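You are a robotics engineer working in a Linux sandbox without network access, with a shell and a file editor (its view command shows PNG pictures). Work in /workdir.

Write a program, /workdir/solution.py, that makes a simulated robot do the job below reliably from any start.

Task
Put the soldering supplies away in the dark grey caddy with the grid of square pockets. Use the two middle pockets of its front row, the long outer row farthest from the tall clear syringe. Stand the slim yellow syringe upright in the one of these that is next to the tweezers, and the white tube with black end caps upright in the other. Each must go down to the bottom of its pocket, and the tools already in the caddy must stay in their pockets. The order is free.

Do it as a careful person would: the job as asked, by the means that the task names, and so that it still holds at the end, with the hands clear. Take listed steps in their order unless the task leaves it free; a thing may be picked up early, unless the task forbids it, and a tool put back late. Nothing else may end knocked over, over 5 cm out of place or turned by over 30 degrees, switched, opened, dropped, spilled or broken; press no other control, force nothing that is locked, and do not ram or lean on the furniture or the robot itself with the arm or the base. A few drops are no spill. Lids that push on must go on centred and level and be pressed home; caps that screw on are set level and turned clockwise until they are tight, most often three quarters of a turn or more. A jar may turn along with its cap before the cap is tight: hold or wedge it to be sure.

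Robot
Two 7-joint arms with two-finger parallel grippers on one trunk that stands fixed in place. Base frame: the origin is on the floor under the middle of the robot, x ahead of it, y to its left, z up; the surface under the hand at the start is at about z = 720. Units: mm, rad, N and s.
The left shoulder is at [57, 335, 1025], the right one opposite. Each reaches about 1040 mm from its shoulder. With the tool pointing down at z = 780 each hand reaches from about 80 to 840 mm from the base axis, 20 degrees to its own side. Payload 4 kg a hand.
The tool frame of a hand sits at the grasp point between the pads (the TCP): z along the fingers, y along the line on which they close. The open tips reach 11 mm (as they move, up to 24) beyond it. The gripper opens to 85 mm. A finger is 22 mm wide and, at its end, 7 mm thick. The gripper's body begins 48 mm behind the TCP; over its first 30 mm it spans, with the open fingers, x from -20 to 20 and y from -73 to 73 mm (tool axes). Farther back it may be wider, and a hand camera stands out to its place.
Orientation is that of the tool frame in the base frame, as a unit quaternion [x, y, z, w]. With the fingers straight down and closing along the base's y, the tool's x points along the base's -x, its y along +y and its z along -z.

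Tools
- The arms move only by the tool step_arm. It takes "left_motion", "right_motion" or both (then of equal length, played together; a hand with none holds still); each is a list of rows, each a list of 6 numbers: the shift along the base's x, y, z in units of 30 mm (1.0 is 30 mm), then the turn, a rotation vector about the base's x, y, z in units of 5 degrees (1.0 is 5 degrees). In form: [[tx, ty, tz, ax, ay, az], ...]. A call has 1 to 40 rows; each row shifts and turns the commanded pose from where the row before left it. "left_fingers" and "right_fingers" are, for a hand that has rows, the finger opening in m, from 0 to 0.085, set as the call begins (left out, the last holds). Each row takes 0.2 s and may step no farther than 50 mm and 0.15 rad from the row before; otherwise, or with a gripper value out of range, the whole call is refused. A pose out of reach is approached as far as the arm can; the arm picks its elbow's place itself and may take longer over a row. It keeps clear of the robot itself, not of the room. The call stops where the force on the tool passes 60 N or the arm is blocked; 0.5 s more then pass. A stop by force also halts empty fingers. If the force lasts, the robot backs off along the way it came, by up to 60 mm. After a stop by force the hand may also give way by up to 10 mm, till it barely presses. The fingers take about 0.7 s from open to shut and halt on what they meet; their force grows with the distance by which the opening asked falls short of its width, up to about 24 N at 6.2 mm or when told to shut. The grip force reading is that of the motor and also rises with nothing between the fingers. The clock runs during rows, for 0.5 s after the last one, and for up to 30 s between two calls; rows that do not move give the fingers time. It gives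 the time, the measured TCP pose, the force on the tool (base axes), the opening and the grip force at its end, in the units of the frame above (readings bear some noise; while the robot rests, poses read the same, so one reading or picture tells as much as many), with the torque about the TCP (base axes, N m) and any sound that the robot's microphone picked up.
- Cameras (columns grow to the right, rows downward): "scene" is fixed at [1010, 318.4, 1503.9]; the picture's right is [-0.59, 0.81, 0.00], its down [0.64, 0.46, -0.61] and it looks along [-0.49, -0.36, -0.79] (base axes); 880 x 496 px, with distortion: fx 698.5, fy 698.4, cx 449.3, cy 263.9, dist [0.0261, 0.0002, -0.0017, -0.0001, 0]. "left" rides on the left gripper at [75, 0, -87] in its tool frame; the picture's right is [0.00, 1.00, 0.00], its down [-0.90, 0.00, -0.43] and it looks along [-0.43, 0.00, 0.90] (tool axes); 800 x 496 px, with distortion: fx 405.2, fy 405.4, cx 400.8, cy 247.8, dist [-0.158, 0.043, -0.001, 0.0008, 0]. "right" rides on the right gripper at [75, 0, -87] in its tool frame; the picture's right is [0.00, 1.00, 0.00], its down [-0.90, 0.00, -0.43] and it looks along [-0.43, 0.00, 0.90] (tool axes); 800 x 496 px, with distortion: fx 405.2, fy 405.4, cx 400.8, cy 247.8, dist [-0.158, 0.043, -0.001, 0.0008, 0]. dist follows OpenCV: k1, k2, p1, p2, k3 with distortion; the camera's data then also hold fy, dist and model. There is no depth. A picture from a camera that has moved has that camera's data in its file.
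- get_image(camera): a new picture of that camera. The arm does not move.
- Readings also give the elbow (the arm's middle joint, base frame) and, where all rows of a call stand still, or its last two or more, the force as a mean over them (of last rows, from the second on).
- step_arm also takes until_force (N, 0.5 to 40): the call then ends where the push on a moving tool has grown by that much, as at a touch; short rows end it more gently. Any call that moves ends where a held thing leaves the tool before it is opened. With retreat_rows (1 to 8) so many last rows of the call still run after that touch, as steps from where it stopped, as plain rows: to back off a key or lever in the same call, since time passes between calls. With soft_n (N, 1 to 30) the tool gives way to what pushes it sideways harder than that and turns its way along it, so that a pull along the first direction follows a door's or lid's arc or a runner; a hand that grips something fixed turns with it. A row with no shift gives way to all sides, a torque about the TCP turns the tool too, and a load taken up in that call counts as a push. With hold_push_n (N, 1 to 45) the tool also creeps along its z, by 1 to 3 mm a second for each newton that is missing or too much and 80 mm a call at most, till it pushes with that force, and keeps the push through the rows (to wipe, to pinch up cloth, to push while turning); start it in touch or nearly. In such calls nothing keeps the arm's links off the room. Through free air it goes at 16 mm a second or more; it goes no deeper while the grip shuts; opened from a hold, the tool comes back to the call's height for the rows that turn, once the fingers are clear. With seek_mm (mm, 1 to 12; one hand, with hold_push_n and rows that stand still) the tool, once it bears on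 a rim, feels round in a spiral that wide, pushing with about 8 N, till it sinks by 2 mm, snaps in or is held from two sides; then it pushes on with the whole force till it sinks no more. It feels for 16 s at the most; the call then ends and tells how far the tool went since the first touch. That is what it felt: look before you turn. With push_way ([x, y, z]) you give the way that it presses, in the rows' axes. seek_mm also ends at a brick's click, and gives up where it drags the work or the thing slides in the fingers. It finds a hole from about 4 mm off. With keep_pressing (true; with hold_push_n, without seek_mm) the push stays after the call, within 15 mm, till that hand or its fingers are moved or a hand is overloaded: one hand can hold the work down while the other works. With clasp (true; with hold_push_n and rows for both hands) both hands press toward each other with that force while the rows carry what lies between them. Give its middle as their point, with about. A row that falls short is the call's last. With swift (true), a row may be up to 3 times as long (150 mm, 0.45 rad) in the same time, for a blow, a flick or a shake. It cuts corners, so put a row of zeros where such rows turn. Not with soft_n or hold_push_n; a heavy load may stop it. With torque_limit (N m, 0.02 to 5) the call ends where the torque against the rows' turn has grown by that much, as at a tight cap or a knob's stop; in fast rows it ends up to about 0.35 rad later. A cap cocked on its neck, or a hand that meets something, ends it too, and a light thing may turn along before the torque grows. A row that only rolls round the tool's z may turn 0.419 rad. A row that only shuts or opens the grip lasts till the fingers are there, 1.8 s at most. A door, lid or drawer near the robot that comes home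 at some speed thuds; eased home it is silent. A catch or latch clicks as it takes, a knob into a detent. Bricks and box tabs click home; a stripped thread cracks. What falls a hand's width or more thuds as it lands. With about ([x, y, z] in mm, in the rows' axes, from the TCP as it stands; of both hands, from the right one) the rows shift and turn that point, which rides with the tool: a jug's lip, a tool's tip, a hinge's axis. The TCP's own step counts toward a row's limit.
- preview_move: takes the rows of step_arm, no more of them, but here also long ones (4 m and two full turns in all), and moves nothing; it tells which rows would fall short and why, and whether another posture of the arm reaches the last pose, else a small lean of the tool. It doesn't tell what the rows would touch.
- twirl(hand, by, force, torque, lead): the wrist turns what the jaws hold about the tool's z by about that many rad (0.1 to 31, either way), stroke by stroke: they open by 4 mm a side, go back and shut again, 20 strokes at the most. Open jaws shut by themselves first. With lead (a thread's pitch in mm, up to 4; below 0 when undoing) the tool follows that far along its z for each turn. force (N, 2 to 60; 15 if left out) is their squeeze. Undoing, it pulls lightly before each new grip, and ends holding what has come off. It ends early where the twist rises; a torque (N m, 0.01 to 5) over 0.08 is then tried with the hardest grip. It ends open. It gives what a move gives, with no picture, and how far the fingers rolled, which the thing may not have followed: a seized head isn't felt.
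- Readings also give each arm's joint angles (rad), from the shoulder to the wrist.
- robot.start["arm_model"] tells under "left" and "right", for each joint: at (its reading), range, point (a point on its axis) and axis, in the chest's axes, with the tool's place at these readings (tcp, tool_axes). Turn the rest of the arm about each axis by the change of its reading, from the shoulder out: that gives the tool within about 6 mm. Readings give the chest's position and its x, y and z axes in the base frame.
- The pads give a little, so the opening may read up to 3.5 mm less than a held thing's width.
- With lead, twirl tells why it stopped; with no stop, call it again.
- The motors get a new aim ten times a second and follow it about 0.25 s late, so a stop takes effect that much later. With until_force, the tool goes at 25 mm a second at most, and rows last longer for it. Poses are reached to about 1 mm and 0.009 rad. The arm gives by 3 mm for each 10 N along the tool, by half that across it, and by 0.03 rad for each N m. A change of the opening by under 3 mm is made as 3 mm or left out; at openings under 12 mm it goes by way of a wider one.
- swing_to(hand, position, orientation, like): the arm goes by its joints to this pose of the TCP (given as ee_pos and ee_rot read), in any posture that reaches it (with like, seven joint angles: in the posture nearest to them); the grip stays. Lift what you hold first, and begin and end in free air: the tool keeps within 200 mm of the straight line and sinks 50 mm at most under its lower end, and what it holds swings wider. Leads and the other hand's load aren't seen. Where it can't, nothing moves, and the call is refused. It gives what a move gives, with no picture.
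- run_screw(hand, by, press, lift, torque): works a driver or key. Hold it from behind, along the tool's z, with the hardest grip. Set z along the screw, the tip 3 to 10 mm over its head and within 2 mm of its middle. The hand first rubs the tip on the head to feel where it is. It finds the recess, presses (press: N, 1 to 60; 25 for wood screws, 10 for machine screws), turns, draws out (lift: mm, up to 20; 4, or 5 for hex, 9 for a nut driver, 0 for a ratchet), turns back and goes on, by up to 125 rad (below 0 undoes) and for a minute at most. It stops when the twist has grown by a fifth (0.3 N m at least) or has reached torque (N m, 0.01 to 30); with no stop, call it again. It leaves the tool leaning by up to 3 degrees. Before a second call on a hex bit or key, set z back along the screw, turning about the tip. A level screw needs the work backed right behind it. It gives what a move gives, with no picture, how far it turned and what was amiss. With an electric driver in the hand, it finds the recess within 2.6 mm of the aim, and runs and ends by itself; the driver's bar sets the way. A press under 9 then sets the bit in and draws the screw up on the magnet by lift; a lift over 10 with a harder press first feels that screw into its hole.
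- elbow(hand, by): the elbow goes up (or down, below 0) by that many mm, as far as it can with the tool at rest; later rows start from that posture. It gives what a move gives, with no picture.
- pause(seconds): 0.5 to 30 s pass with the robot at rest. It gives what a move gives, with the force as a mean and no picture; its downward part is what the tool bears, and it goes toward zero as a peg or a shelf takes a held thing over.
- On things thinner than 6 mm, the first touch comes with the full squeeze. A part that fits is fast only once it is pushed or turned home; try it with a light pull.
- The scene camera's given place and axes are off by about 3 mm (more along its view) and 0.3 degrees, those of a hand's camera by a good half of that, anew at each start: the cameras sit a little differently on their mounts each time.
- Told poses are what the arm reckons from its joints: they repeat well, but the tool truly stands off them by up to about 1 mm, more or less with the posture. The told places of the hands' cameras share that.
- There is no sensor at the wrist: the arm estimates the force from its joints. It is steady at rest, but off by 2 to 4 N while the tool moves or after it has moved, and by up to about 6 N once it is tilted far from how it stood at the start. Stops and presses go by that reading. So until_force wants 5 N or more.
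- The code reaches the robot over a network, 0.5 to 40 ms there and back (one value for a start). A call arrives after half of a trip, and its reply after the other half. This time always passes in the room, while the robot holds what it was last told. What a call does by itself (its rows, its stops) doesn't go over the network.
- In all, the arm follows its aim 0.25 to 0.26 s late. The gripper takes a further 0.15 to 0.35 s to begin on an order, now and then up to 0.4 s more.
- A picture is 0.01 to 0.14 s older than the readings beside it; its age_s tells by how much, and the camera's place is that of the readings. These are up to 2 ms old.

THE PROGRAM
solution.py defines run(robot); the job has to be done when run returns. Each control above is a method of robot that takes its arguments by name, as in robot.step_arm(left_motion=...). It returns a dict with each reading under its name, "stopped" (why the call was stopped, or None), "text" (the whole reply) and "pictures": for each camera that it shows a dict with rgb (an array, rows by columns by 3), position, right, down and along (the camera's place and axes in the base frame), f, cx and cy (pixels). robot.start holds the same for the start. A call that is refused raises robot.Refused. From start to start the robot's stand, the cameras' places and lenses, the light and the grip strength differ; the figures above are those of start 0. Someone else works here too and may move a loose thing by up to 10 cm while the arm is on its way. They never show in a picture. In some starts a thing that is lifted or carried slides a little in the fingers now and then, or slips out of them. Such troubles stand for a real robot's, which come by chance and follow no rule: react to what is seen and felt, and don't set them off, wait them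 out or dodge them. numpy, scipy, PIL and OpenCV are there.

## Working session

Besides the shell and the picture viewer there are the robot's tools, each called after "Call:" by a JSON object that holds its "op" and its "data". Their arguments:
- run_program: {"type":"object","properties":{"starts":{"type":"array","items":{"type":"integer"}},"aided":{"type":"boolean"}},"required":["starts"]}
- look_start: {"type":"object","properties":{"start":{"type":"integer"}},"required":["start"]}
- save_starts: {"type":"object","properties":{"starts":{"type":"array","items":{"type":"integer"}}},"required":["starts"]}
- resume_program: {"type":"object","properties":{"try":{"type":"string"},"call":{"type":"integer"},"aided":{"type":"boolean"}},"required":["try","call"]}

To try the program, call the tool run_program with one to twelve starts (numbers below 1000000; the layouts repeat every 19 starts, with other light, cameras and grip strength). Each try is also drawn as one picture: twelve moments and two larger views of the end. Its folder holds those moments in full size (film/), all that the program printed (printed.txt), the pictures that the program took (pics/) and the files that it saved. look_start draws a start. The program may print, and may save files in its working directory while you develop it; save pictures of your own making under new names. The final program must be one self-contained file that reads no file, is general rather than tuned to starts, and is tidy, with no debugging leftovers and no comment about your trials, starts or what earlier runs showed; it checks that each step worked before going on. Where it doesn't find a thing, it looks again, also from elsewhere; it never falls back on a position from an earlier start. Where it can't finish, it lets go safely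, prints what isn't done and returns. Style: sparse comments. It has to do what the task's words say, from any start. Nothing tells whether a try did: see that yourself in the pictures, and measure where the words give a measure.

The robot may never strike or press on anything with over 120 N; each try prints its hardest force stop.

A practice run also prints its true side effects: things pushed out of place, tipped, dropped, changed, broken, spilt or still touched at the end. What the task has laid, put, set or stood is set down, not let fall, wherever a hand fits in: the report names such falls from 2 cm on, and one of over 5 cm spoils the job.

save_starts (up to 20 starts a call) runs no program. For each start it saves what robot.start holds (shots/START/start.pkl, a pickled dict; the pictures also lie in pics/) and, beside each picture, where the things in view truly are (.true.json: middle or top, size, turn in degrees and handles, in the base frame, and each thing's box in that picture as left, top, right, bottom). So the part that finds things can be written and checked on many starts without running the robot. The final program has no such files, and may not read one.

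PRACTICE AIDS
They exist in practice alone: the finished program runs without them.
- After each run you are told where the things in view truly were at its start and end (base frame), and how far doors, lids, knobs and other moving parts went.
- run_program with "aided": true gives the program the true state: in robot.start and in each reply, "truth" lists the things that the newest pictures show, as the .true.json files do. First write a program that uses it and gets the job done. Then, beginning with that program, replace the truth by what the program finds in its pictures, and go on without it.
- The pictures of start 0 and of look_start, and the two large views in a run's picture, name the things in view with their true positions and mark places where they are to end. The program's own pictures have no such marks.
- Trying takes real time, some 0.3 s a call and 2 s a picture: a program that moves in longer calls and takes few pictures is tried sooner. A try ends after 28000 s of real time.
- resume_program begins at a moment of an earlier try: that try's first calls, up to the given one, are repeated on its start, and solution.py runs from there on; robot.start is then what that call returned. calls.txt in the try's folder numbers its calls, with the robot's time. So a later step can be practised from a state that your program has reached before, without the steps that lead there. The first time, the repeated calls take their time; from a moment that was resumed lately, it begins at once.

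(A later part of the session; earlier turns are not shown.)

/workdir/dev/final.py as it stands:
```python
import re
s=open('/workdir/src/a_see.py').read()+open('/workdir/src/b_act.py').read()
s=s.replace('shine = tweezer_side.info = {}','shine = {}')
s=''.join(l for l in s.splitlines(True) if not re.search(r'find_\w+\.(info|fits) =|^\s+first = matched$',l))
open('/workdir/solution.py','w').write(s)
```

Call:
{"op": "run_program", "data": {"starts": [44,46,47], "aided": true}}

```text
start 44: the program ran to its end; ended at 202 s after 164 calls; force stops 0; side effects: none; picture: runs/022_start44/film.png
truly, at the start (base frame, mm): flux syringe middle [660.0, 174.0, 727.0], turned 0.0 degrees; solder wire tube middle [771.0, -148.0, 733.0], turned 52.0 degrees; ceramic tweezers middle [781.0, 155.0, 790.0], turned -135.0 degrees; straight tweezers middle [779.0, 184.0, 782.0], turned -135.0 degrees; straight tweezers middle [811.0, 186.0, 795.0], turned -136.0 degrees; lint-free wipe middle [856.0, 351.0, 791.0], its own corners [[800.0, 416.0, 791.0], [804.0, 281.0, 791.0], [912.0, 285.0, 791.0], [908.0, 420.0, 791.0]], 100% lying open; steel pick middle [808.0, 151.0, 782.0], turned -135.0 degrees; coated tweezers middle [840.0, 184.0, 798.0], turned -136.0 degrees; sealed wipe pack middle [854.0, 353.0, 774.0], turned -90.0 degrees; straight tweezers middle [811.0, 124.0, 795.0], turned -136.0 degrees; straight tweezers middle [839.0, 152.0, 794.0], turned -136.0 degrees; sealed wipe pack middle [854.0, 354.0, 741.0], turned -90.0 degrees; coated tweezers middle [873.0, 183.0, 806.0], turned -135.0 degrees; wipe tray middle [854.0, 354.0, 741.0], turned -90.0 degrees; steel probe middle [840.0, 121.0, 789.0], turned -135.0 degrees; large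 syringe middle [876.0, 125.0, 837.0], turned -136.0 degrees
truly, at the end (base frame, mm): flux syringe middle [666.0, 169.0, 727.0], turned -3.0 degrees; solder wire tube middle [771.0, -148.0, 733.0], turned 52.0 degrees; ceramic tweezers middle [781.0, 155.0, 790.0], turned -136.0 degrees; straight tweezers middle [779.0, 184.0, 782.0], turned -135.0 degrees; straight tweezers middle [811.0, 124.0, 795.0], turned -136.0 degrees; steel pick middle [808.0, 151.0, 782.0], turned -135.0 degrees; straight tweezers middle [811.0, 186.0, 795.0], turned -136.0 degrees; straight tweezers middle [839.0, 152.0, 794.0], turned -136.0 degrees; coated tweezers middle [840.0, 184.0, 798.0], turned -136.0 degrees; steel probe middle [840.0, 121.0, 789.0], turned -135.0 degrees; tweezer caddy middle [820.0, 100.0, 770.0], turned -90.0 degrees; large syringe middle [876.0, 125.0, 837.0], turned -136.0 degrees; coated tweezers middle [873.0, 183.0, 806.0], turned -135.0 degrees; lint-free wipe middle [856.0, 351.0, 791.0], its own corners [[800.0, 416.0, 791.0], [804.0, 281.0, 791.0], [912.0, 285.0, 791.0], [908.0, 420.0, 791.0]], 100% lying open; sealed wipe pack middle [854.0, 353.0, 774.0], turned -90.0 degrees; sealed wipe pack middle [854.0, 354.0, 741.0], turned -90.0 degrees
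truly, parts that move: glass dispenser dish slides from 0 (shut) to 6 (open) mm: -0 at the start, -0 to -0 on the way, -0 at the end
extra 1.5 stand 747.6 [13.6, 13.6, 13.6]
extra 1.5 stand 747.8 [13.6, 13.6, 13.6]
extra 1.5 stand 747.6 [13.2, 13.2, 13.2]
extra 0 stand 746.5 [13.2, 13.2, 13.2]
extra 0 stand 746.7 [13.6, 13.6, 13.6]
extra 0 stand 746.7 [13.6, 13.6, 0.0]
extra 1.5 stand 747.7 [13.6, 13.6, 13.6]
extra 0 stand 746.3 [13.6, 13.6, 13.6]
extra -1 stand 745.4 [13.6, 13.6, 13.6]
extra -1 stand 745.4 [13.6, 13.6, 13.6]
extra 0 stand 746.5 [13.6, 13.6, 13.6]

start 46: the program ran to its end; ended at 61 s after 47 calls; force stops 0; side effects: none; picture: runs/022_start46/film.png
truly, at the start (base frame, mm): flux syringe middle [660.0, 124.0, 727.0], turned 0.0 degrees; tweezer caddy first pocket top [774.0, 65.0, 724.0], turned -90.0 degrees; solder wire tube middle [771.0, -198.0, 733.0], turned 52.0 degrees; tweezer caddy second pocket top [774.0, 34.0, 724.0], turned -90.0 degrees; ceramic tweezers middle [781.0, 105.0, 790.0], turned -135.0 degrees; straight tweezers middle [779.0, 134.0, 782.0], turned -135.0 degrees; straight tweezers middle [811.0, 136.0, 795.0], turned -136.0 degrees; steel pick middle [808.0, 101.0, 782.0], turned -135.0 degrees; straight tweezers middle [811.0, 74.0, 795.0], turned -136.0 degrees; coated tweezers middle [840.0, 134.0, 798.0], turned -136.0 degrees; solder wire middle [750.0, -387.0, 725.0]; straight tweezers middle [839.0, 102.0, 794.0], turned -136.0 degrees; lint-free wipe middle [856.0, 301.0, 791.0], its own corners [[800.0, 366.0, 791.0], [804.0, 231.0, 791.0], [912.0, 235.0, 791.0], [908.0, 370.0, 791.0]], 100% lying open; coated tweezers middle [873.0, 133.0, 806.0], turned -135.0 degrees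; steel probe middle [840.0, 71.0, 789.0], turned -135.0 degrees; glass dispenser dish middle [885.0, -335.0, 841.0], slid to -0.0 (shut 0.0, open 6.0)
truly, at the end (base frame, mm): flux syringe middle [661.0, 122.0, 727.0], turned -1.0 degrees; tweezer caddy first pocket top [774.0, 65.0, 724.0], turned -90.0 degrees; solder wire tube middle [771.0, -198.0, 733.0], turned 52.0 degrees; tweezer caddy second pocket top [774.0, 34.0, 724.0], turned -90.0 degrees; ceramic tweezers middle [781.0, 105.0, 790.0], turned -136.0 degrees; straight tweezers middle [779.0, 134.0, 782.0], turned -135.0 degrees; straight tweezers middle [811.0, 74.0, 795.0], turned -136.0 degrees; steel pick middle [808.0, 101.0, 782.0], turned -135.0 degrees; straight tweezers middle [811.0, 136.0, 795.0], turned -136.0 degrees; straight tweezers middle [839.0, 102.0, 794.0], turned -136.0 degrees; steel probe middle [840.0, 71.0, 789.0], turned -135.0 degrees; coated tweezers middle [840.0, 134.0, 798.0], turned -136.0 degrees; tweezer caddy middle [820.0, 50.0, 770.0], turned -90.0 degrees; large syringe middle [876.0, 75.0, 837.0], turned -136.0 degrees; coated tweezers middle [873.0, 133.0, 806.0], turned -135.0 degrees; lint-free wipe middle [856.0, 301.0, 791.0], its own corners [[800.0, 366.0, 791.0], [804.0, 231.0, 791.0], [912.0, 235.0, 791.0], [908.0, 370.0, 791.0]], 100% lying open
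truly, parts that move: glass dispenser dish slides from 0 (shut) to 6 (open) mm: -0 at the start, -0 to -0 on the way, -0 at the end
extra 1.5 stand 747.6 [13.6, 13.6, 13.6]
extra 1.5 stand 747.2 [13.6, 'out']
extra 1.5 stand 747.2 [13.6, 13.6, 13.6, 'out']
CRASH Traceback (most recent call last):

start 47: the program ran to its end; ended at 200 s after 162 calls; force stops 0; side effects: none; picture: runs/022_start47/film.png
truly, at the start (base frame, mm): flux syringe middle [660.0, 174.0, 727.0], turned 0.0 degrees; tweezer caddy first pocket top [774.0, 115.0, 724.0], turned -90.0 degrees; solder wire tube middle [771.0, -148.0, 733.0], turned 52.0 degrees; tweezer caddy second pocket top [774.0, 84.0, 724.0], turned -90.0 degrees; ceramic tweezers middle [781.0, 155.0, 790.0], turned -135.0 degrees; straight tweezers middle [779.0, 184.0, 782.0], turned -135.0 degrees; straight tweezers middle [811.0, 186.0, 795.0], turned -136.0 degrees; lint-free wipe middle [856.0, 351.0, 791.0], its own corners [[800.0, 417.0, 791.0], [804.0, 282.0, 791.0], [912.0, 285.0, 791.0], [908.0, 420.0, 791.0]], 100% lying open; sealed wipe pack middle [854.0, 353.0, 774.0], turned -90.0 degrees; coated tweezers middle [840.0, 184.0, 798.0], turned -136.0 degrees; steel pick middle [808.0, 151.0, 782.0], turned -135.0 degrees; straight tweezers middle [811.0, 124.0, 795.0], turned -136.0 degrees; sealed wipe pack middle [854.0, 354.0, 741.0], turned -90.0 degrees; straight tweezers middle [839.0, 152.0, 794.0], turned -136.0 degrees; wipe tray middle [854.0, 354.0, 741.0], turned -90.0 degrees; coated tweezers middle [873.0, 184.0, 806.0], turned -135.0 degrees
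truly, at the end (base frame, mm): flux syringe middle [678.0, 170.0, 727.0], turned 7.0 degrees; solder wire tube middle [771.0, -148.0, 733.0], turned 52.0 degrees; tweezer caddy second pocket top [774.0, 84.0, 724.0], turned -90.0 degrees; ceramic tweezers middle [781.0, 155.0, 790.0], turned -136.0 degrees; straight tweezers middle [779.0, 184.0, 782.0], turned -135.0 degrees; straight tweezers middle [811.0, 124.0, 795.0], turned -136.0 degrees; steel pick middle [808.0, 151.0, 782.0], turned -135.0 degrees; straight tweezers middle [811.0, 186.0, 795.0], turned -136.0 degrees; straight tweezers middle [839.0, 152.0, 794.0], turned -136.0 degrees; steel probe middle [840.0, 121.0, 789.0], turned -135.0 degrees; coated tweezers middle [840.0, 184.0, 798.0], turned -136.0 degrees; tweezer caddy middle [820.0, 100.0, 770.0], turned -90.0 degrees; large syringe middle [876.0, 125.0, 837.0], turned -136.0 degrees; coated tweezers middle [872.0, 184.0, 806.0], turned -135.0 degrees; lint-free wipe middle [856.0, 351.0, 791.0], its own corners [[800.0, 417.0, 791.0], [804.0, 282.0, 791.0], [912.0, 285.0, 791.0], [908.0, 420.0, 791.0]], 100% lying open; sealed wipe pack middle [854.0, 353.0, 774.0], turned -90.0 degrees
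truly, parts that move: glass dispenser dish slides from 0 (shut) to 6 (open) mm: -0 at the start, -0 to -0 on the way, -0 at the end
extra 1.5 stand 748.4 [13.5, 'out']
extra 1.5 stand 747.3 [13.5, 13.5, 13.5]
extra 1.5 stand 747.5 [13.5, 13.5, 13.5]
extra 0 stand 746.2 [13.5, 13.5, 13.5]
extra 0 stand 746.1 [13.5, 13.5, 13.5]
extra 0 stand 746.3 [13.5, 13.5, 13.5]
extra 1.5 stand 748.3 [13.5, 13.5, 13.5]
extra 0 stand 746.5 [13.5, 13.5, 0.0]
extra -1 stand 745.4 [13.5, 13.5, 13.5]
extra -1 stand 745.3 [13.5, 13.5, 13.5]
extra 0 stand 746.3 [13.5, 13.5, 13.5]
```

```bash
cd /workdir && tail -32 runs/022_start46/trace.txt | cut -c1-210 | grep -v "pic\|\^\^"
```

```text
   preview 7 every row is in reach
   PLAN stand right [665.  91. 745.] -90 -45 106.0 36.0 -> [765.  66. 811.] 0 1.0
43.5 r n2 [665.2, 90.8, 854.7] h-90 p-45 w36.1 g0 f[0, 0, -2]  
      find_lying (([665.7, 196.7, 728.2], -90.3, 90.5), [(1.0, 1.0), (0.68, 1.0)])
44.9 r n4 [665.0, 91.5, 780.1] h-91 p-45 w36.1 g0 f[0, 0, 2]  
      find_lying (([665.5, 196.8, 728.2], -90.4, 90.5), [(1.0, 1.0), (0.68, 1.0)])
48.8 r n19 [666.0, 90.5, 743.8] h-90 p-45 w36.1 g0 f[-1, 0, -1] TOUCH 
49.7 r n2 [665.5, 90.8, 746.1] h-90 p-45 w36.1 g0 f[0, 1, -3]  
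50.6 r n2 [665.6, 90.5, 747.2] h-90 p-45 w36.1 g0 f[1, 1, -4]  
52.1 r n2 [665.6, 90.5, 747.2] h-90 p-45 w13.6 g36 f[1, 1, -4]  S[665, 120, 727, -1, 90] 
53.0 r n2 [665.0, 90.7, 760.8] h-90 p-45 w13.6 g35 f[0, 3, -1]  S[665, 121, 741, -1, 90] 
56.9 r n16 [664.6, 91.7, 761.7] h-90 p-45 w13.6 g35 f[-1, 0, -1]  S[664, 121, 741, -1, 90] 
57.8 r n2 [668.4, 90.4, 757.4] h-90 p-46 w0.0 g26 f[-2, 1, 13]  S[668, 122, 727, -1, 90] 
extra 1.5 stand 747.2 [13.6, 13.6, 13.6, 'out']
59.5 r n2 [668.4, 90.5, 756.6] h-90 p-46 w36.1 g0 f[0, 0, 3]  S[661, 122, 727, -1, 90] 
61.0 r n5 [666.2, 89.4, 840.7] h-90 p-45 w36.1 g0 f[0, 1, -2]  
CRASH Traceback (most recent call last):
  File "solution.py", line 1095, in run
    _run(spy)
  File "solution.py", line 1036, in run
    arm.set_fingers(36); job.rise()
  File "solution.py", line 867, in rise
    self.arm.move(self.arm.stance.at_least(BENCH_Z + 130))
  File "solution.py", line 625, in move
    raise Setback(f"the {self.side} hand fell short")
<run_path>.Setback: the right hand fell short
```

```bash
cd /workdir && python3 dev/final.py && cmp solution.py my/final_v1.py && echo same
```

```text
same
```

Call:
{"op": "run_program", "data": {"starts": [48,49,50,51,52,53,54,55,56,57,58,59]}}

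```text
start 48: the program ran to its end; ended at 156 s after 106 calls; force stops 0; side effects: none; picture: runs/023_start48/film.png
truly, at the start (base frame, mm): flux syringe middle [610.0, 124.0, 727.0], turned 0.0 degrees; tweezer caddy first pocket top [724.0, 65.0, 724.0], turned -90.0 degrees; solder wire tube middle [721.0, -198.0, 733.0], turned 52.0 degrees; tweezer caddy second pocket top [724.0, 34.0, 724.0], turned -90.0 degrees; ceramic tweezers middle [731.0, 105.0, 790.0], turned -135.0 degrees; lint-free wipe middle [806.0, 301.0, 791.0], its own corners [[750.0, 367.0, 791.0], [754.0, 232.0, 791.0], [862.0, 235.0, 791.0], [858.0, 370.0, 791.0]], 100% lying open; straight tweezers middle [729.0, 134.0, 782.0], turned -135.0 degrees; sealed wipe pack middle [804.0, 303.0, 774.0], turned -90.0 degrees; straight tweezers middle [761.0, 136.0, 795.0], turned -136.0 degrees; sealed wipe pack middle [804.0, 304.0, 741.0], turned -90.0 degrees; coated tweezers middle [790.0, 134.0, 798.0], turned -136.0 degrees; solder wire middle [700.0, -387.0, 725.0]; wipe tray middle [804.0, 304.0, 741.0], turned -90.0 degrees; glass dispenser dish middle [835.0, -335.0, 841.0], slid to -0.0 (shut 0.0, open 6.0); steel pick middle [758.0, 101.0, 782.0], turned -135.0 degrees; glass dispenser pump cap middle [835.0, -335.0, 817.0], turned -110.0 degrees
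truly, at the end (base frame, mm): flux syringe middle [722.0, 68.0, 800.0], turned 116.0 degrees; tweezer caddy first pocket top [724.0, 66.0, 724.0], turned -90.0 degrees; solder wire tube middle [723.0, 35.0, 786.0], turned 74.0 degrees; tweezer caddy second pocket top [724.0, 35.0, 724.0], turned -90.0 degrees; ceramic tweezers middle [731.0, 105.0, 790.0], turned -136.0 degrees; straight tweezers middle [761.0, 74.0, 795.0], turned -136.0 degrees; straight tweezers middle [729.0, 134.0, 782.0], turned -135.0 degrees; steel pick middle [758.0, 101.0, 782.0], turned -135.0 degrees; straight tweezers middle [761.0, 136.0, 795.0], turned -136.0 degrees; solder wire middle [732.0, -61.0, 777.0]; straight tweezers middle [789.0, 102.0, 794.0], turned -136.0 degrees; steel probe middle [790.0, 71.0, 789.0], turned -135.0 degrees; coated tweezers middle [790.0, 134.0, 798.0], turned -136.0 degrees; large syringe middle [826.0, 75.0, 837.0], turned -136.0 degrees; tweezer caddy middle [770.0, 50.0, 770.0], turned -90.0 degrees; coated tweezers middle [822.0, 134.0, 806.0], turned -135.0 degrees
truly, parts that move: glass dispenser dish slides from 0 (shut) to 6 (open) mm: -0 at the start, -0 to -0 on the way, -0 at the end; elbow lock knob turns from 0 (shut) to 180 (open) degrees: 0 at the start, 0 to 0 on the way, 0 at the end
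yellow syringe: stopped in row 11 (right hand): the held thing left the tool; the commanded pose is now the measured one
yellow syringe: stopped in row 2 (right hand): the held thing left the tool; the commanded pose is now the measured one

start 49: the program ran to its end; ended at 151 s after 102 calls; force stops 0; side effects: none; picture: runs/023_start49/film.png
truly, at the start (base frame, mm): flux syringe middle [660.0, 124.0, 727.0], turned 0.0 degrees; solder wire tube middle [771.0, -198.0, 733.0], turned 52.0 degrees; ceramic tweezers middle [781.0, 105.0, 790.0], turned -135.0 degrees; straight tweezers middle [779.0, 134.0, 782.0], turned -135.0 degrees; straight tweezers middle [811.0, 136.0, 795.0], turned -136.0 degrees; steel pick middle [808.0, 101.0, 782.0], turned -135.0 degrees; solder wire middle [750.0, -387.0, 725.0]; straight tweezers middle [811.0, 74.0, 795.0], turned -136.0 degrees; coated tweezers middle [840.0, 134.0, 798.0], turned -136.0 degrees; lint-free wipe middle [856.0, 301.0, 791.0], its own corners [[800.0, 366.0, 791.0], [804.0, 231.0, 791.0], [912.0, 235.0, 791.0], [908.0, 370.0, 791.0]], 100% lying open; glass dispenser dish middle [885.0, -335.0, 841.0], slid to -0.0 (shut 0.0, open 6.0); sealed wipe pack middle [854.0, 303.0, 774.0], turned -90.0 degrees; straight tweezers middle [839.0, 102.0, 794.0], turned -136.0 degrees; glass dispenser pump cap middle [885.0, -335.0, 817.0], turned -110.0 degrees
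truly, at the end (base frame, mm): flux syringe middle [774.0, 69.0, 800.0], turned 44.0 degrees; tweezer caddy first pocket top [774.0, 65.0, 724.0], turned -90.0 degrees; solder wire tube middle [774.0, 34.0, 786.0], turned 75.0 degrees; tweezer caddy second pocket top [774.0, 34.0, 724.0], turned -90.0 degrees; ceramic tweezers middle [781.0, 105.0, 790.0], turned -136.0 degrees; straight tweezers middle [811.0, 74.0, 795.0], turned -136.0 degrees; straight tweezers middle [779.0, 134.0, 782.0], turned -135.0 degrees; steel pick middle [808.0, 101.0, 782.0], turned -135.0 degrees; straight tweezers middle [811.0, 136.0, 795.0], turned -136.0 degrees; solder wire middle [797.0, -57.0, 779.0]; straight tweezers middle [839.0, 102.0, 794.0], turned -136.0 degrees; steel probe middle [840.0, 71.0, 789.0], turned -135.0 degrees; coated tweezers middle [840.0, 134.0, 798.0], turned -136.0 degrees; large syringe middle [876.0, 75.0, 837.0], turned -136.0 degrees; tweezer caddy middle [820.0, 50.0, 770.0], turned -90.0 degrees; coated tweezers middle [873.0, 133.0, 806.0], turned -135.0 degrees
truly, parts that move: glass dispenser dish slides from 0 (shut) to 6 (open) mm: -0 at the start, -0 to -0 on the way, -0 at the end; elbow lock knob turns from 0 (shut) to 180 (open) degrees: 0 at the start, 0 to 0 on the way, 0 at the end; microscope elbow turns from -40 (shut) to 6 (open) degrees: 0 at the start, 0 to 0 on the way, 0 at the end; microscope boom turns from -4 (shut) to 18 (open) degrees: 0 at the start, 0 to 0 on the way, 0 at the end
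yellow syringe: stopped in row 5 (right hand): the held thing left the tool; the commanded pose is now the measured one
yellow syringe: stopped in row 5 (right hand): the held thing left the tool; the commanded pose is now the measured one

start 50: the program ran to its end; ended at 156 s after 100 calls; force stops 0; side effects: none; picture: runs/023_start50/film.png
truly, at the start (base frame, mm): flux syringe middle [660.0, 174.0, 727.0], turned 0.0 degrees; tweezer caddy first pocket top [774.0, 115.0, 724.0], turned -90.0 degrees; solder wire tube middle [771.0, -148.0, 733.0], turned 52.0 degrees; tweezer caddy second pocket top [774.0, 84.0, 724.0], turned -90.0 degrees; ceramic tweezers middle [781.0, 155.0, 790.0], turned -135.0 degrees; straight tweezers middle [779.0, 184.0, 782.0], turned -135.0 degrees; straight tweezers middle [811.0, 186.0, 795.0], turned -136.0 degrees; straight tweezers middle [811.0, 124.0, 795.0], turned -136.0 degrees; steel pick middle [808.0, 151.0, 782.0], turned -135.0 degrees; solder wire middle [750.0, -337.0, 725.0]; coated tweezers middle [840.0, 184.0, 798.0], turned -136.0 degrees; straight tweezers middle [839.0, 152.0, 794.0], turned -136.0 degrees; steel probe middle [840.0, 121.0, 789.0], turned -135.0 degrees; glass dispenser dish middle [885.0, -285.0, 841.0], slid to -0.0 (shut 0.0, open 6.0); coated tweezers middle [873.0, 184.0, 806.0], turned -135.0 degrees; large syringe middle [876.0, 125.0, 837.0], turned -135.0 degrees
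truly, at the end (base frame, mm): flux syringe middle [773.0, 119.0, 800.0], turned 120.0 degrees; tweezer caddy first pocket top [774.0, 116.0, 724.0], turned -90.0 degrees; solder wire tube middle [774.0, 85.0, 786.0], turned 75.0 degrees; tweezer caddy second pocket top [774.0, 85.0, 724.0], turned -90.0 degrees; ceramic tweezers middle [781.0, 155.0, 790.0], turned -136.0 degrees; straight tweezers middle [811.0, 124.0, 795.0], turned -136.0 degrees; straight tweezers middle [779.0, 184.0, 782.0], turned -135.0 degrees; steel pick middle [808.0, 151.0, 782.0], turned -135.0 degrees; straight tweezers middle [811.0, 186.0, 795.0], turned -136.0 degrees; solder wire middle [784.0, -8.0, 778.0]; straight tweezers middle [839.0, 152.0, 794.0], turned -136.0 degrees; steel probe middle [840.0, 121.0, 789.0], turned -135.0 degrees; coated tweezers middle [840.0, 184.0, 798.0], turned -136.0 degrees; large syringe middle [876.0, 125.0, 837.0], turned -136.0 degrees; tweezer caddy middle [820.0, 100.0, 770.0], turned -90.0 degrees; coated tweezers middle [872.0, 184.0, 806.0], turned -135.0 degrees
truly, parts that move: glass dispenser dish slides from 0 (shut) to 6 (open) mm: -0 at the start, -0 to -0 on the way, -0 at the end; elbow lock knob turns from 0 (shut) to 180 (open) degrees: 0 at the start, 0 to 0 on the way, 0 at the end; microscope elbow turns from -40 (shut) to 6 (open) degrees: 0 at the start, 0 to 0 on the way, 0 at the end
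yellow syringe: stopped in row 2 (right hand): the held thing left the tool; the commanded pose is now the measured one
yellow syringe: stopped in row 2 (right hand): the held thing left the tool; the commanded pose is now the measured one

start 51: the program ran to its end; ended at 90 s after 58 calls; force stops 0; side effects: none; picture: runs/023_start51/film.png
truly, at the start (base frame, mm): flux syringe middle [610.0, 124.0, 727.0], turned 0.0 degrees; tweezer caddy first pocket top [724.0, 65.0, 724.0], turned -90.0 degrees; solder wire tube middle [721.0, -198.0, 733.0], turned 52.0 degrees; tweezer caddy second pocket top [724.0, 34.0, 724.0], turned -90.0 degrees; ceramic tweezers middle [731.0, 105.0, 790.0], turned -135.0 degrees; straight tweezers middle [729.0, 134.0, 782.0], turned -135.0 degrees; straight tweezers middle [761.0, 136.0, 795.0], turned -136.0 degrees; straight tweezers middle [761.0, 74.0, 795.0], turned -136.0 degrees; steel pick middle [758.0, 101.0, 782.0], turned -135.0 degrees; coated tweezers middle [790.0, 134.0, 798.0], turned -136.0 degrees; straight tweezers middle [789.0, 102.0, 794.0], turned -136.0 degrees; coated tweezers middle [823.0, 133.0, 806.0], turned -135.0 degrees; steel probe middle [790.0, 71.0, 789.0], turned -135.0 degrees; large syringe middle [826.0, 75.0, 837.0], turned -136.0 degrees; lint-free wipe middle [806.0, 301.0, 791.0], its own corners [[750.0, 366.0, 791.0], [754.0, 231.0, 791.0], [862.0, 235.0, 791.0], [858.0, 370.0, 791.0]], 100% lying open; tweezer caddy middle [770.0, 50.0, 770.0], turned -90.0 degrees
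truly, at the end (base frame, mm): flux syringe middle [723.0, 68.0, 800.0], turned 89.0 degrees; tweezer caddy first pocket top [724.0, 65.0, 724.0], turned -90.0 degrees; solder wire tube middle [724.0, 34.0, 786.0], turned 74.0 degrees; tweezer caddy second pocket top [724.0, 34.0, 724.0], turned -90.0 degrees; ceramic tweezers middle [731.0, 105.0, 790.0], turned -136.0 degrees; straight tweezers middle [761.0, 74.0, 795.0], turned -136.0 degrees; straight tweezers middle [729.0, 134.0, 782.0], turned -135.0 degrees; steel pick middle [758.0, 101.0, 782.0], turned -135.0 degrees; straight tweezers middle [761.0, 136.0, 795.0], turned -136.0 degrees; solder wire middle [738.0, -58.0, 778.0]; straight tweezers middle [789.0, 102.0, 794.0], turned -136.0 degrees; steel probe middle [790.0, 71.0, 789.0], turned -135.0 degrees; coated tweezers middle [790.0, 134.0, 798.0], turned -136.0 degrees; large syringe middle [826.0, 75.0, 837.0], turned -136.0 degrees; tweezer caddy middle [770.0, 50.0, 770.0], turned -90.0 degrees; coated tweezers middle [823.0, 133.0, 806.0], turned -135.0 degrees
truly, parts that move: glass dispenser dish slides from 0 (shut) to 6 (open) mm: -0 at the start, -0 to -0 on the way, -0 at the end; elbow lock knob turns from 0 (shut) to 180 (open) degrees: 0 at the start, 0 to 0 on the way, 0 at the end; microscope boom turns from -4 (shut) to 18 (open) degrees: 0 at the start, 0 to 0 on the way, 0 at the end

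start 52: the program ran to its end; ended at 91 s after 58 calls; force stops 0; side effects: none; picture: runs/023_start52/film.png
truly, at the start (base frame, mm): flux syringe middle [660.0, 124.0, 727.0], turned 0.0 degrees; tweezer caddy first pocket top [774.0, 65.0, 724.0], turned -90.0 degrees; solder wire tube middle [771.0, -198.0, 733.0], turned 52.0 degrees; tweezer caddy second pocket top [774.0, 34.0, 724.0], turned -90.0 degrees; ceramic tweezers middle [781.0, 105.0, 790.0], turned -135.0 degrees; solder wire middle [750.0, -387.0, 725.0]; straight tweezers middle [779.0, 134.0, 782.0], turned -135.0 degrees; glass dispenser dish middle [885.0, -335.0, 841.0], slid to -0.0 (shut 0.0, open 6.0); glass dispenser pump cap middle [885.0, -335.0, 817.0], turned -110.0 degrees; straight tweezers middle [811.0, 136.0, 795.0], turned -136.0 degrees; lint-free wipe middle [856.0, 301.0, 791.0], its own corners [[800.0, 367.0, 791.0], [804.0, 232.0, 791.0], [912.0, 235.0, 791.0], [908.0, 370.0, 791.0]], 100% lying open; sealed wipe pack middle [854.0, 303.0, 774.0], turned -90.0 degrees; coated tweezers middle [840.0, 134.0, 798.0], turned -136.0 degrees; steel pick middle [808.0, 101.0, 782.0], turned -135.0 degrees; glass alcohol dispenser middle [885.0, -335.0, 771.0], turned -110.0 degrees; straight tweezers middle [811.0, 74.0, 795.0], turned -136.0 degrees
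truly, at the end (base frame, mm): flux syringe middle [773.0, 69.0, 800.0], turned 91.0 degrees; tweezer caddy first pocket top [774.0, 66.0, 724.0], turned -90.0 degrees; solder wire tube middle [774.0, 35.0, 786.0], turned 75.0 degrees; tweezer caddy second pocket top [774.0, 35.0, 724.0], turned -90.0 degrees; ceramic tweezers middle [781.0, 105.0, 790.0], turned -136.0 degrees; straight tweezers middle [811.0, 74.0, 795.0], turned -136.0 degrees; straight tweezers middle [779.0, 134.0, 782.0], turned -135.0 degrees; steel pick middle [808.0, 101.0, 782.0], turned -135.0 degrees; straight tweezers middle [811.0, 136.0, 795.0], turned -136.0 degrees; solder wire middle [783.0, -61.0, 778.0]; straight tweezers middle [839.0, 102.0, 794.0], turned -136.0 degrees; steel probe middle [840.0, 71.0, 789.0], turned -135.0 degrees; coated tweezers middle [840.0, 134.0, 798.0], turned -136.0 degrees; large syringe middle [876.0, 75.0, 837.0], turned -136.0 degrees; tweezer caddy middle [820.0, 50.0, 770.0], turned -90.0 degrees; coated tweezers middle [872.0, 134.0, 806.0], turned -135.0 degrees
truly, parts that move: glass dispenser dish slides from 0 (shut) to 6 (open) mm: -0 at the start, -0 to -0 on the way, -0 at the end; microscope boom turns from -4 (shut) to 18 (open) degrees: 0 at the start, 0 to 0 on the way, 0 at the end; elbow lock knob turns from 0 (shut) to 180 (open) degrees: 0 at the start, 0 to 0 on the way, 0 at the end; microscope elbow turns from -40 (shut) to 6 (open) degrees: 0 at the start, 0 to 0 on the way, 0 at the end

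start 53: the program ran to its end; ended at 92 s after 58 calls; force stops 0; side effects: none; picture: runs/023_start53/film.png
truly, at the start (base frame, mm): flux syringe middle [610.0, 124.0, 727.0], turned 0.0 degrees; tweezer caddy first pocket top [724.0, 65.0, 724.0], turned -90.0 degrees; solder wire tube middle [721.0, -198.0, 733.0], turned 52.0 degrees; ceramic tweezers middle [731.0, 105.0, 790.0], turned -135.0 degrees; straight tweezers middle [729.0, 134.0, 782.0], turned -135.0 degrees; straight tweezers middle [761.0, 136.0, 795.0], turned -136.0 degrees; steel pick middle [758.0, 101.0, 782.0], turned -135.0 degrees; solder wire middle [700.0, -387.0, 725.0]; lint-free wipe middle [806.0, 301.0, 791.0], its own corners [[750.0, 367.0, 791.0], [754.0, 232.0, 791.0], [862.0, 235.0, 791.0], [858.0, 370.0, 791.0]], 100% lying open; coated tweezers middle [790.0, 134.0, 798.0], turned -136.0 degrees; straight tweezers middle [761.0, 74.0, 795.0], turned -136.0 degrees; glass dispenser dish middle [835.0, -335.0, 841.0], slid to -0.0 (shut 0.0, open 6.0); sealed wipe pack middle [804.0, 303.0, 774.0], turned -90.0 degrees; straight tweezers middle [789.0, 102.0, 794.0], turned -136.0 degrees; glass dispenser pump cap middle [835.0, -335.0, 817.0], turned -110.0 degrees; coated tweezers middle [823.0, 134.0, 806.0], turned -135.0 degrees
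truly, at the end (base frame, mm): flux syringe middle [723.0, 68.0, 800.0], turned 91.0 degrees; tweezer caddy first pocket top [724.0, 66.0, 724.0], turned -90.0 degrees; solder wire tube middle [723.0, 35.0, 786.0], turned 74.0 degrees; tweezer caddy second pocket top [724.0, 35.0, 724.0], turned -90.0 degrees; ceramic tweezers middle [731.0, 105.0, 790.0], turned -136.0 degrees; straight tweezers middle [761.0, 74.0, 795.0], turned -136.0 degrees; straight tweezers middle [729.0, 134.0, 782.0], turned -135.0 degrees; steel pick middle [758.0, 101.0, 782.0], turned -135.0 degrees; straight tweezers middle [761.0, 136.0, 795.0], turned -136.0 degrees; solder wire middle [737.0, -58.0, 779.0]; straight tweezers middle [789.0, 102.0, 794.0], turned -136.0 degrees; steel probe middle [790.0, 71.0, 789.0], turned -135.0 degrees; coated tweezers middle [790.0, 134.0, 798.0], turned -136.0 degrees; large syringe middle [826.0, 75.0, 837.0], turned -136.0 degrees; tweezer caddy middle [770.0, 50.0, 770.0], turned -90.0 degrees; coated tweezers middle [822.0, 134.0, 806.0], turned -135.0 degrees
truly, parts that move: glass dispenser dish slides from 0 (shut) to 6 (open) mm: -0 at the start, -0 to -0 on the way, -0 at the end; elbow lock knob turns from 0 (shut) to 180 (open) degrees: 0 at the start, 0 to 0 on the way, 0 at the end; microscope elbow turns from -40 (shut) to 6 (open) degrees: 0 at the start, 0 to 0 on the way, 0 at the end; microscope boom turns from -4 (shut) to 18 (open) degrees: 0 at the start, 0 to 0 on the way, 0 at the end

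start 54: the program ran to its end; ended at 145 s after 98 calls; force stops 0; side effects: none; picture: runs/023_start54/film.png
truly, at the start (base frame, mm): flux syringe middle [660.0, 124.0, 727.0], turned 0.0 degrees; solder wire tube middle [771.0, -198.0, 733.0], turned 52.0 degrees; ceramic tweezers middle [781.0, 105.0, 790.0], turned -135.0 degrees; straight tweezers middle [779.0, 134.0, 782.0], turned -135.0 degrees; straight tweezers middle [811.0, 136.0, 795.0], turned -136.0 degrees; lint-free wipe middle [856.0, 301.0, 791.0], its own corners [[800.0, 366.0, 791.0], [804.0, 231.0, 791.0], [912.0, 235.0, 791.0], [908.0, 370.0, 791.0]], 100% lying open; steel pick middle [808.0, 101.0, 782.0], turned -135.0 degrees; sealed wipe pack middle [854.0, 303.0, 774.0], turned -90.0 degrees; coated tweezers middle [840.0, 134.0, 798.0], turned -136.0 degrees; straight tweezers middle [811.0, 74.0, 795.0], turned -136.0 degrees; solder wire middle [750.0, -387.0, 725.0]; straight tweezers middle [839.0, 102.0, 794.0], turned -136.0 degrees; sealed wipe pack middle [854.0, 304.0, 741.0], turned -90.0 degrees; glass dispenser dish middle [885.0, -335.0, 841.0], slid to -0.0 (shut 0.0, open 6.0); wipe tray middle [854.0, 304.0, 741.0], turned -90.0 degrees; coated tweezers middle [873.0, 133.0, 806.0], turned -135.0 degrees
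truly, at the end (base frame, mm): flux syringe middle [773.0, 67.0, 800.0], turned 134.0 degrees; tweezer caddy first pocket top [774.0, 65.0, 724.0], turned -90.0 degrees; solder wire tube middle [774.0, 34.0, 786.0], turned 75.0 degrees; tweezer caddy second pocket top [774.0, 34.0, 724.0], turned -90.0 degrees; ceramic tweezers middle [781.0, 105.0, 790.0], turned -136.0 degrees; straight tweezers middle [811.0, 74.0, 795.0], turned -136.0 degrees; straight tweezers middle [779.0, 134.0, 782.0], turned -135.0 degrees; steel pick middle [808.0, 101.0, 782.0], turned -135.0 degrees; straight tweezers middle [811.0, 136.0, 795.0], turned -136.0 degrees; solder wire middle [761.0, -73.0, 771.0]; straight tweezers middle [839.0, 102.0, 794.0], turned -136.0 degrees; steel probe middle [840.0, 71.0, 789.0], turned -135.0 degrees; coated tweezers middle [840.0, 134.0, 798.0], turned -136.0 degrees; large syringe middle [876.0, 75.0, 837.0], turned -136.0 degrees; tweezer caddy middle [820.0, 50.0, 770.0], turned -90.0 degrees; coated tweezers middle [873.0, 133.0, 806.0], turned -135.0 degrees
truly, parts that move: glass dispenser dish slides from 0 (shut) to 6 (open) mm: -0 at the start, -0 to -0 on the way, -0 at the end; elbow lock knob turns from 0 (shut) to 180 (open) degrees: 0 at the start, 0 to 0 on the way, 0 at the end; microscope elbow turns from -40 (shut) to 6 (open) degrees: 0 at the start, 0 to 0 on the way, 0 at the end; microscope boom turns from -4 (shut) to 18 (open) degrees: 0 at the start, 0 to 0 on the way, 0 at the end
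yellow syringe: stopped in row 2 (right hand): the held thing left the tool; the commanded pose is now the measured one
yellow syringe: stopped in row 2 (right hand): the held thing left the tool; the commanded pose is now the measured one

start 55: the program ran to its end; ended at 90 s after 58 calls; force stops 0; side effects: none; picture: runs/023_start55/film.png
truly, at the start (base frame, mm): flux syringe middle [660.0, 124.0, 727.0], turned 0.0 degrees; tweezer caddy first pocket top [774.0, 65.0, 724.0], turned -90.0 degrees; solder wire tube middle [771.0, -198.0, 733.0], turned 52.0 degrees; tweezer caddy second pocket top [774.0, 34.0, 724.0], turned -90.0 degrees; ceramic tweezers middle [781.0, 105.0, 790.0], turned -135.0 degrees; straight tweezers middle [779.0, 134.0, 782.0], turned -135.0 degrees; straight tweezers middle [811.0, 136.0, 795.0], turned -136.0 degrees; lint-free wipe middle [856.0, 301.0, 791.0], its own corners [[800.0, 366.0, 791.0], [804.0, 231.0, 791.0], [912.0, 235.0, 791.0], [908.0, 370.0, 791.0]], 100% lying open; sealed wipe pack middle [854.0, 303.0, 774.0], turned -90.0 degrees; coated tweezers middle [840.0, 134.0, 798.0], turned -136.0 degrees; steel pick middle [808.0, 101.0, 782.0], turned -135.0 degrees; sealed wipe pack middle [854.0, 304.0, 741.0], turned -90.0 degrees; straight tweezers middle [811.0, 74.0, 795.0], turned -136.0 degrees; wipe tray middle [854.0, 304.0, 741.0], turned -90.0 degrees; straight tweezers middle [839.0, 102.0, 794.0], turned -136.0 degrees; coated tweezers middle [873.0, 133.0, 806.0], turned -135.0 degrees
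truly, at the end (base frame, mm): flux syringe middle [772.0, 68.0, 800.0], turned 90.0 degrees; tweezer caddy first pocket top [774.0, 65.0, 724.0], turned -90.0 degrees; solder wire tube middle [773.0, 34.0, 786.0], turned 75.0 degrees; tweezer caddy second pocket top [774.0, 34.0, 724.0], turned -90.0 degrees; ceramic tweezers middle [781.0, 105.0, 790.0], turned -136.0 degrees; straight tweezers middle [811.0, 74.0, 795.0], turned -136.0 degrees; straight tweezers middle [779.0, 134.0, 782.0], turned -135.0 degrees; steel pick middle [808.0, 101.0, 782.0], turned -135.0 degrees; straight tweezers middle [811.0, 136.0, 795.0], turned -136.0 degrees; solder wire middle [761.0, -71.0, 771.0]; straight tweezers middle [839.0, 102.0, 794.0], turned -136.0 degrees; steel probe middle [840.0, 71.0, 789.0], turned -135.0 degrees; coated tweezers middle [840.0, 134.0, 798.0], turned -136.0 degrees; large syringe middle [876.0, 75.0, 837.0], turned -136.0 degrees; tweezer caddy middle [820.0, 50.0, 770.0], turned -90.0 degrees; coated tweezers middle [873.0, 133.0, 806.0], turned -135.0 degrees
truly, parts that move: glass dispenser dish slides from 0 (shut) to 6 (open) mm: -0 at the start, -0 to -0 on the way, -0 at the end; elbow lock knob turns from 0 (shut) to 180 (open) degrees: 0 at the start, 0 to 0 on the way, 0 at the end

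start 56: the program ran to its end; ended at 92 s after 58 calls; force stops 0; side effects: none; picture: runs/023_start56/film.png
truly, at the start (base frame, mm): flux syringe middle [660.0, 124.0, 727.0], turned 0.0 degrees; solder wire tube middle [771.0, -198.0, 733.0], turned 52.0 degrees; tweezer caddy second pocket top [774.0, 34.0, 724.0], turned -90.0 degrees; ceramic tweezers middle [781.0, 105.0, 790.0], turned -135.0 degrees; straight tweezers middle [779.0, 134.0, 782.0], turned -135.0 degrees; lint-free wipe middle [856.0, 301.0, 791.0], its own corners [[800.0, 366.0, 791.0], [804.0, 231.0, 791.0], [912.0, 235.0, 791.0], [908.0, 370.0, 791.0]], 100% lying open; straight tweezers middle [811.0, 136.0, 795.0], turned -136.0 degrees; sealed wipe pack middle [854.0, 303.0, 774.0], turned -90.0 degrees; coated tweezers middle [840.0, 134.0, 798.0], turned -136.0 degrees; steel pick middle [808.0, 101.0, 782.0], turned -135.0 degrees; sealed wipe pack middle [854.0, 304.0, 741.0], turned -90.0 degrees; straight tweezers middle [811.0, 74.0, 795.0], turned -136.0 degrees; wipe tray middle [854.0, 304.0, 741.0], turned -90.0 degrees; straight tweezers middle [839.0, 102.0, 794.0], turned -136.0 degrees; coated tweezers middle [873.0, 133.0, 806.0], turned -135.0 degrees; steel probe middle [840.0, 71.0, 789.0], turned -135.0 degrees
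truly, at the end (base frame, mm): flux syringe middle [773.0, 69.0, 800.0], turned 93.0 degrees; tweezer caddy first pocket top [774.0, 65.0, 724.0], turned -90.0 degrees; solder wire tube middle [774.0, 35.0, 786.0], turned 75.0 degrees; tweezer caddy second pocket top [774.0, 34.0, 724.0], turned -90.0 degrees; ceramic tweezers middle [781.0, 105.0, 790.0], turned -136.0 degrees; straight tweezers middle [811.0, 74.0, 795.0], turned -136.0 degrees; straight tweezers middle [779.0, 134.0, 782.0], turned -135.0 degrees; steel pick middle [808.0, 101.0, 782.0], turned -135.0 degrees; straight tweezers middle [811.0, 136.0, 795.0], turned -136.0 degrees; solder wire middle [782.0, -61.0, 778.0]; straight tweezers middle [839.0, 102.0, 794.0], turned -136.0 degrees; steel probe middle [840.0, 71.0, 789.0], turned -135.0 degrees; coated tweezers middle [840.0, 134.0, 798.0], turned -136.0 degrees; large syringe middle [876.0, 75.0, 837.0], turned -136.0 degrees; tweezer caddy middle [820.0, 50.0, 770.0], turned -90.0 degrees; coated tweezers middle [873.0, 133.0, 806.0], turned -135.0 degrees
truly, parts that move: glass dispenser dish slides from 0 (shut) to 6 (open) mm: -0 at the start, -0 to -0 on the way, -0 at the end; elbow lock knob turns from 0 (shut) to 180 (open) degrees: 0 at the start, 0 to 0 on the way, 0 at the end; microscope elbow turns from -40 (shut) to 6 (open) degrees: 0 at the start, 0 to 0 on the way, 0 at the end

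start 57: the program ran to its end; ended at 90 s after 58 calls; force stops 0; side effects: none; picture: runs/023_start57/film.png
truly, at the start (base frame, mm): flux syringe middle [660.0, 174.0, 727.0], turned 0.0 degrees; tweezer caddy first pocket top [774.0, 115.0, 724.0], turned -90.0 degrees; solder wire tube middle [771.0, -148.0, 733.0], turned 52.0 degrees; tweezer caddy second pocket top [774.0, 84.0, 724.0], turned -90.0 degrees; ceramic tweezers middle [781.0, 155.0, 790.0], turned -135.0 degrees; solder wire middle [750.0, -337.0, 725.0]; straight tweezers middle [779.0, 184.0, 782.0], turned -135.0 degrees; straight tweezers middle [811.0, 186.0, 795.0], turned -136.0 degrees; lint-free wipe middle [856.0, 351.0, 791.0], its own corners [[800.0, 417.0, 791.0], [804.0, 282.0, 791.0], [912.0, 285.0, 791.0], [908.0, 420.0, 791.0]], 100% lying open; glass dispenser dish middle [885.0, -285.0, 841.0], slid to -0.0 (shut 0.0, open 6.0); sealed wipe pack middle [854.0, 353.0, 774.0], turned -90.0 degrees; glass dispenser pump cap middle [885.0, -285.0, 817.0], turned -110.0 degrees; coated tweezers middle [840.0, 184.0, 798.0], turned -136.0 degrees; steel pick middle [808.0, 151.0, 782.0], turned -135.0 degrees; straight tweezers middle [811.0, 124.0, 795.0], turned -136.0 degrees; sealed wipe pack middle [854.0, 354.0, 741.0], turned -90.0 degrees
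truly, at the end (base frame, mm): flux syringe middle [773.0, 118.0, 800.0], turned 89.0 degrees; tweezer caddy first pocket top [774.0, 116.0, 724.0], turned -90.0 degrees; solder wire tube middle [774.0, 85.0, 786.0], turned 75.0 degrees; tweezer caddy second pocket top [774.0, 85.0, 724.0], turned -90.0 degrees; ceramic tweezers middle [781.0, 155.0, 790.0], turned -136.0 degrees; straight tweezers middle [811.0, 124.0, 795.0], turned -136.0 degrees; straight tweezers middle [779.0, 184.0, 782.0], turned -135.0 degrees; steel pick middle [808.0, 151.0, 782.0], turned -135.0 degrees; straight tweezers middle [811.0, 186.0, 795.0], turned -136.0 degrees; solder wire middle [796.0, -7.0, 779.0]; straight tweezers middle [839.0, 152.0, 794.0], turned -136.0 degrees; steel probe middle [840.0, 121.0, 789.0], turned -135.0 degrees; coated tweezers middle [840.0, 184.0, 798.0], turned -136.0 degrees; large syringe middle [876.0, 125.0, 837.0], turned -136.0 degrees; tweezer caddy middle [820.0, 100.0, 770.0], turned -90.0 degrees; coated tweezers middle [872.0, 184.0, 806.0], turned -135.0 degrees
truly, parts that move: glass dispenser dish slides from 0 (shut) to 6 (open) mm: -0 at the start, -0 to -0 on the way, -0 at the end; elbow lock knob turns from 0 (shut) to 180 (open) degrees: 0 at the start, 0 to 0 on the way, 0 at the end

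start 58: the program ran to its end; ended at 92 s after 58 calls; force stops 0; side effects: none; picture: runs/023_start58/film.png
truly, at the start (base frame, mm): flux syringe middle [610.0, 124.0, 727.0], turned 0.0 degrees; tweezer caddy first pocket top [724.0, 65.0, 724.0], turned -90.0 degrees; solder wire tube middle [721.0, -198.0, 733.0], turned 52.0 degrees; ceramic tweezers middle [731.0, 105.0, 790.0], turned -135.0 degrees; straight tweezers middle [729.0, 134.0, 782.0], turned -135.0 degrees; straight tweezers middle [761.0, 136.0, 795.0], turned -136.0 degrees; steel pick middle [758.0, 101.0, 782.0], turned -135.0 degrees; coated tweezers middle [790.0, 134.0, 798.0], turned -136.0 degrees; straight tweezers middle [761.0, 74.0, 795.0], turned -136.0 degrees; solder wire middle [700.0, -387.0, 725.0]; lint-free wipe middle [806.0, 301.0, 791.0], its own corners [[750.0, 367.0, 791.0], [754.0, 232.0, 791.0], [862.0, 235.0, 791.0], [858.0, 370.0, 791.0]], 100% lying open; glass dispenser dish middle [835.0, -335.0, 841.0], slid to -0.0 (shut 0.0, open 6.0); straight tweezers middle [789.0, 102.0, 794.0], turned -136.0 degrees; sealed wipe pack middle [804.0, 303.0, 774.0], turned -90.0 degrees; glass dispenser pump cap middle [835.0, -335.0, 817.0], turned -110.0 degrees; coated tweezers middle [823.0, 134.0, 806.0], turned -135.0 degrees
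truly, at the end (base frame, mm): flux syringe middle [723.0, 68.0, 800.0], turned 90.0 degrees; tweezer caddy first pocket top [724.0, 66.0, 724.0], turned -90.0 degrees; solder wire tube middle [724.0, 35.0, 786.0], turned 74.0 degrees; tweezer caddy second pocket top [724.0, 35.0, 724.0], turned -90.0 degrees; ceramic tweezers middle [731.0, 105.0, 790.0], turned -136.0 degrees; straight tweezers middle [761.0, 74.0, 795.0], turned -136.0 degrees; straight tweezers middle [729.0, 134.0, 782.0], turned -135.0 degrees; steel pick middle [758.0, 101.0, 782.0], turned -135.0 degrees; straight tweezers middle [761.0, 136.0, 795.0], turned -136.0 degrees; solder wire middle [736.0, -57.0, 778.0]; straight tweezers middle [789.0, 102.0, 794.0], turned -136.0 degrees; steel probe middle [790.0, 71.0, 789.0], turned -135.0 degrees; coated tweezers middle [790.0, 134.0, 798.0], turned -136.0 degrees; large syringe middle [826.0, 75.0, 837.0], turned -136.0 degrees; tweezer caddy middle [770.0, 50.0, 770.0], turned -90.0 degrees; coated tweezers middle [822.0, 134.0, 806.0], turned -135.0 degrees
truly, parts that move: glass dispenser dish slides from 0 (shut) to 6 (open) mm: -0 at the start, -0 to -0 on the way, -0 at the end; elbow lock knob turns from 0 (shut) to 180 (open) degrees: 0 at the start, 0 to 0 on the way, 0 at the end; microscope elbow turns from -40 (shut) to 6 (open) degrees: 0 at the start, 0 to 0 on the way, 0 at the end; microscope boom turns from -4 (shut) to 18 (open) degrees: 0 at the start, 0 to 0 on the way, 0 at the end

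start 59: the program ran to its end; ended at 91 s after 58 calls; force stops 0; side effects: none; picture: runs/023_start59/film.png
truly, at the start (base frame, mm): flux syringe middle [660.0, 124.0, 727.0], turned 0.0 degrees; tweezer caddy first pocket top [774.0, 65.0, 724.0], turned -90.0 degrees; solder wire tube middle [771.0, -198.0, 733.0], turned 52.0 degrees; tweezer caddy second pocket top [774.0, 34.0, 724.0], turned -90.0 degrees; ceramic tweezers middle [781.0, 105.0, 790.0], turned -135.0 degrees; solder wire middle [750.0, -387.0, 725.0]; glass dispenser dish middle [885.0, -335.0, 841.0], slid to -0.0 (shut 0.0, open 6.0); glass dispenser pump cap middle [885.0, -335.0, 817.0], turned -110.0 degrees; straight tweezers middle [779.0, 134.0, 782.0], turned -135.0 degrees; glass alcohol dispenser middle [885.0, -335.0, 771.0], turned -110.0 degrees; straight tweezers middle [811.0, 136.0, 795.0], turned -136.0 degrees; steel pick middle [808.0, 101.0, 782.0], turned -135.0 degrees; straight tweezers middle [811.0, 74.0, 795.0], turned -136.0 degrees; coated tweezers middle [840.0, 134.0, 798.0], turned -136.0 degrees; straight tweezers middle [839.0, 102.0, 794.0], turned -136.0 degrees; lint-free wipe middle [856.0, 301.0, 791.0], its own corners [[800.0, 366.0, 791.0], [804.0, 231.0, 791.0], [912.0, 235.0, 791.0], [908.0, 370.0, 791.0]], 100% lying open
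truly, at the end (base frame, mm): flux syringe middle [773.0, 69.0, 800.0], turned 92.0 degrees; tweezer caddy first pocket top [774.0, 65.0, 724.0], turned -90.0 degrees; solder wire tube middle [774.0, 33.0, 786.0], turned 72.0 degrees; tweezer caddy second pocket top [774.0, 34.0, 724.0], turned -90.0 degrees; ceramic tweezers middle [781.0, 105.0, 790.0], turned -136.0 degrees; straight tweezers middle [811.0, 74.0, 795.0], turned -136.0 degrees; straight tweezers middle [779.0, 134.0, 782.0], turned -135.0 degrees; steel pick middle [808.0, 101.0, 782.0], turned -135.0 degrees; straight tweezers middle [811.0, 136.0, 795.0], turned -136.0 degrees; solder wire middle [791.0, -55.0, 779.0]; straight tweezers middle [839.0, 102.0, 794.0], turned -136.0 degrees; steel probe middle [840.0, 71.0, 789.0], turned -135.0 degrees; coated tweezers middle [840.0, 134.0, 798.0], turned -136.0 degrees; large syringe middle [876.0, 75.0, 837.0], turned -136.0 degrees; tweezer caddy middle [820.0, 50.0, 770.0], turned -90.0 degrees; coated tweezers middle [873.0, 133.0, 806.0], turned -135.0 degrees
truly, parts that move: glass dispenser dish slides from 0 (shut) to 6 (open) mm: -0 at the start, -0 to -0 on the way, -0 at the end; microscope head arm turns from -35 (shut) to 35 (open) degrees: -0 at the start, -0 to -0 on the way, -0 at the end; microscope boom turns from -4 (shut) to 18 (open) degrees: 0 at the start, 0 to 0 on the way, 0 at the end; elbow lock knob turns from 0 (shut) to 180 (open) degrees: 0 at the start, 0 to 0 on the way, 0 at the end; microscope elbow turns from -40 (shut) to 6 (open) degrees: 0 at the start, 0 to 0 on the way, 0 at the end
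```

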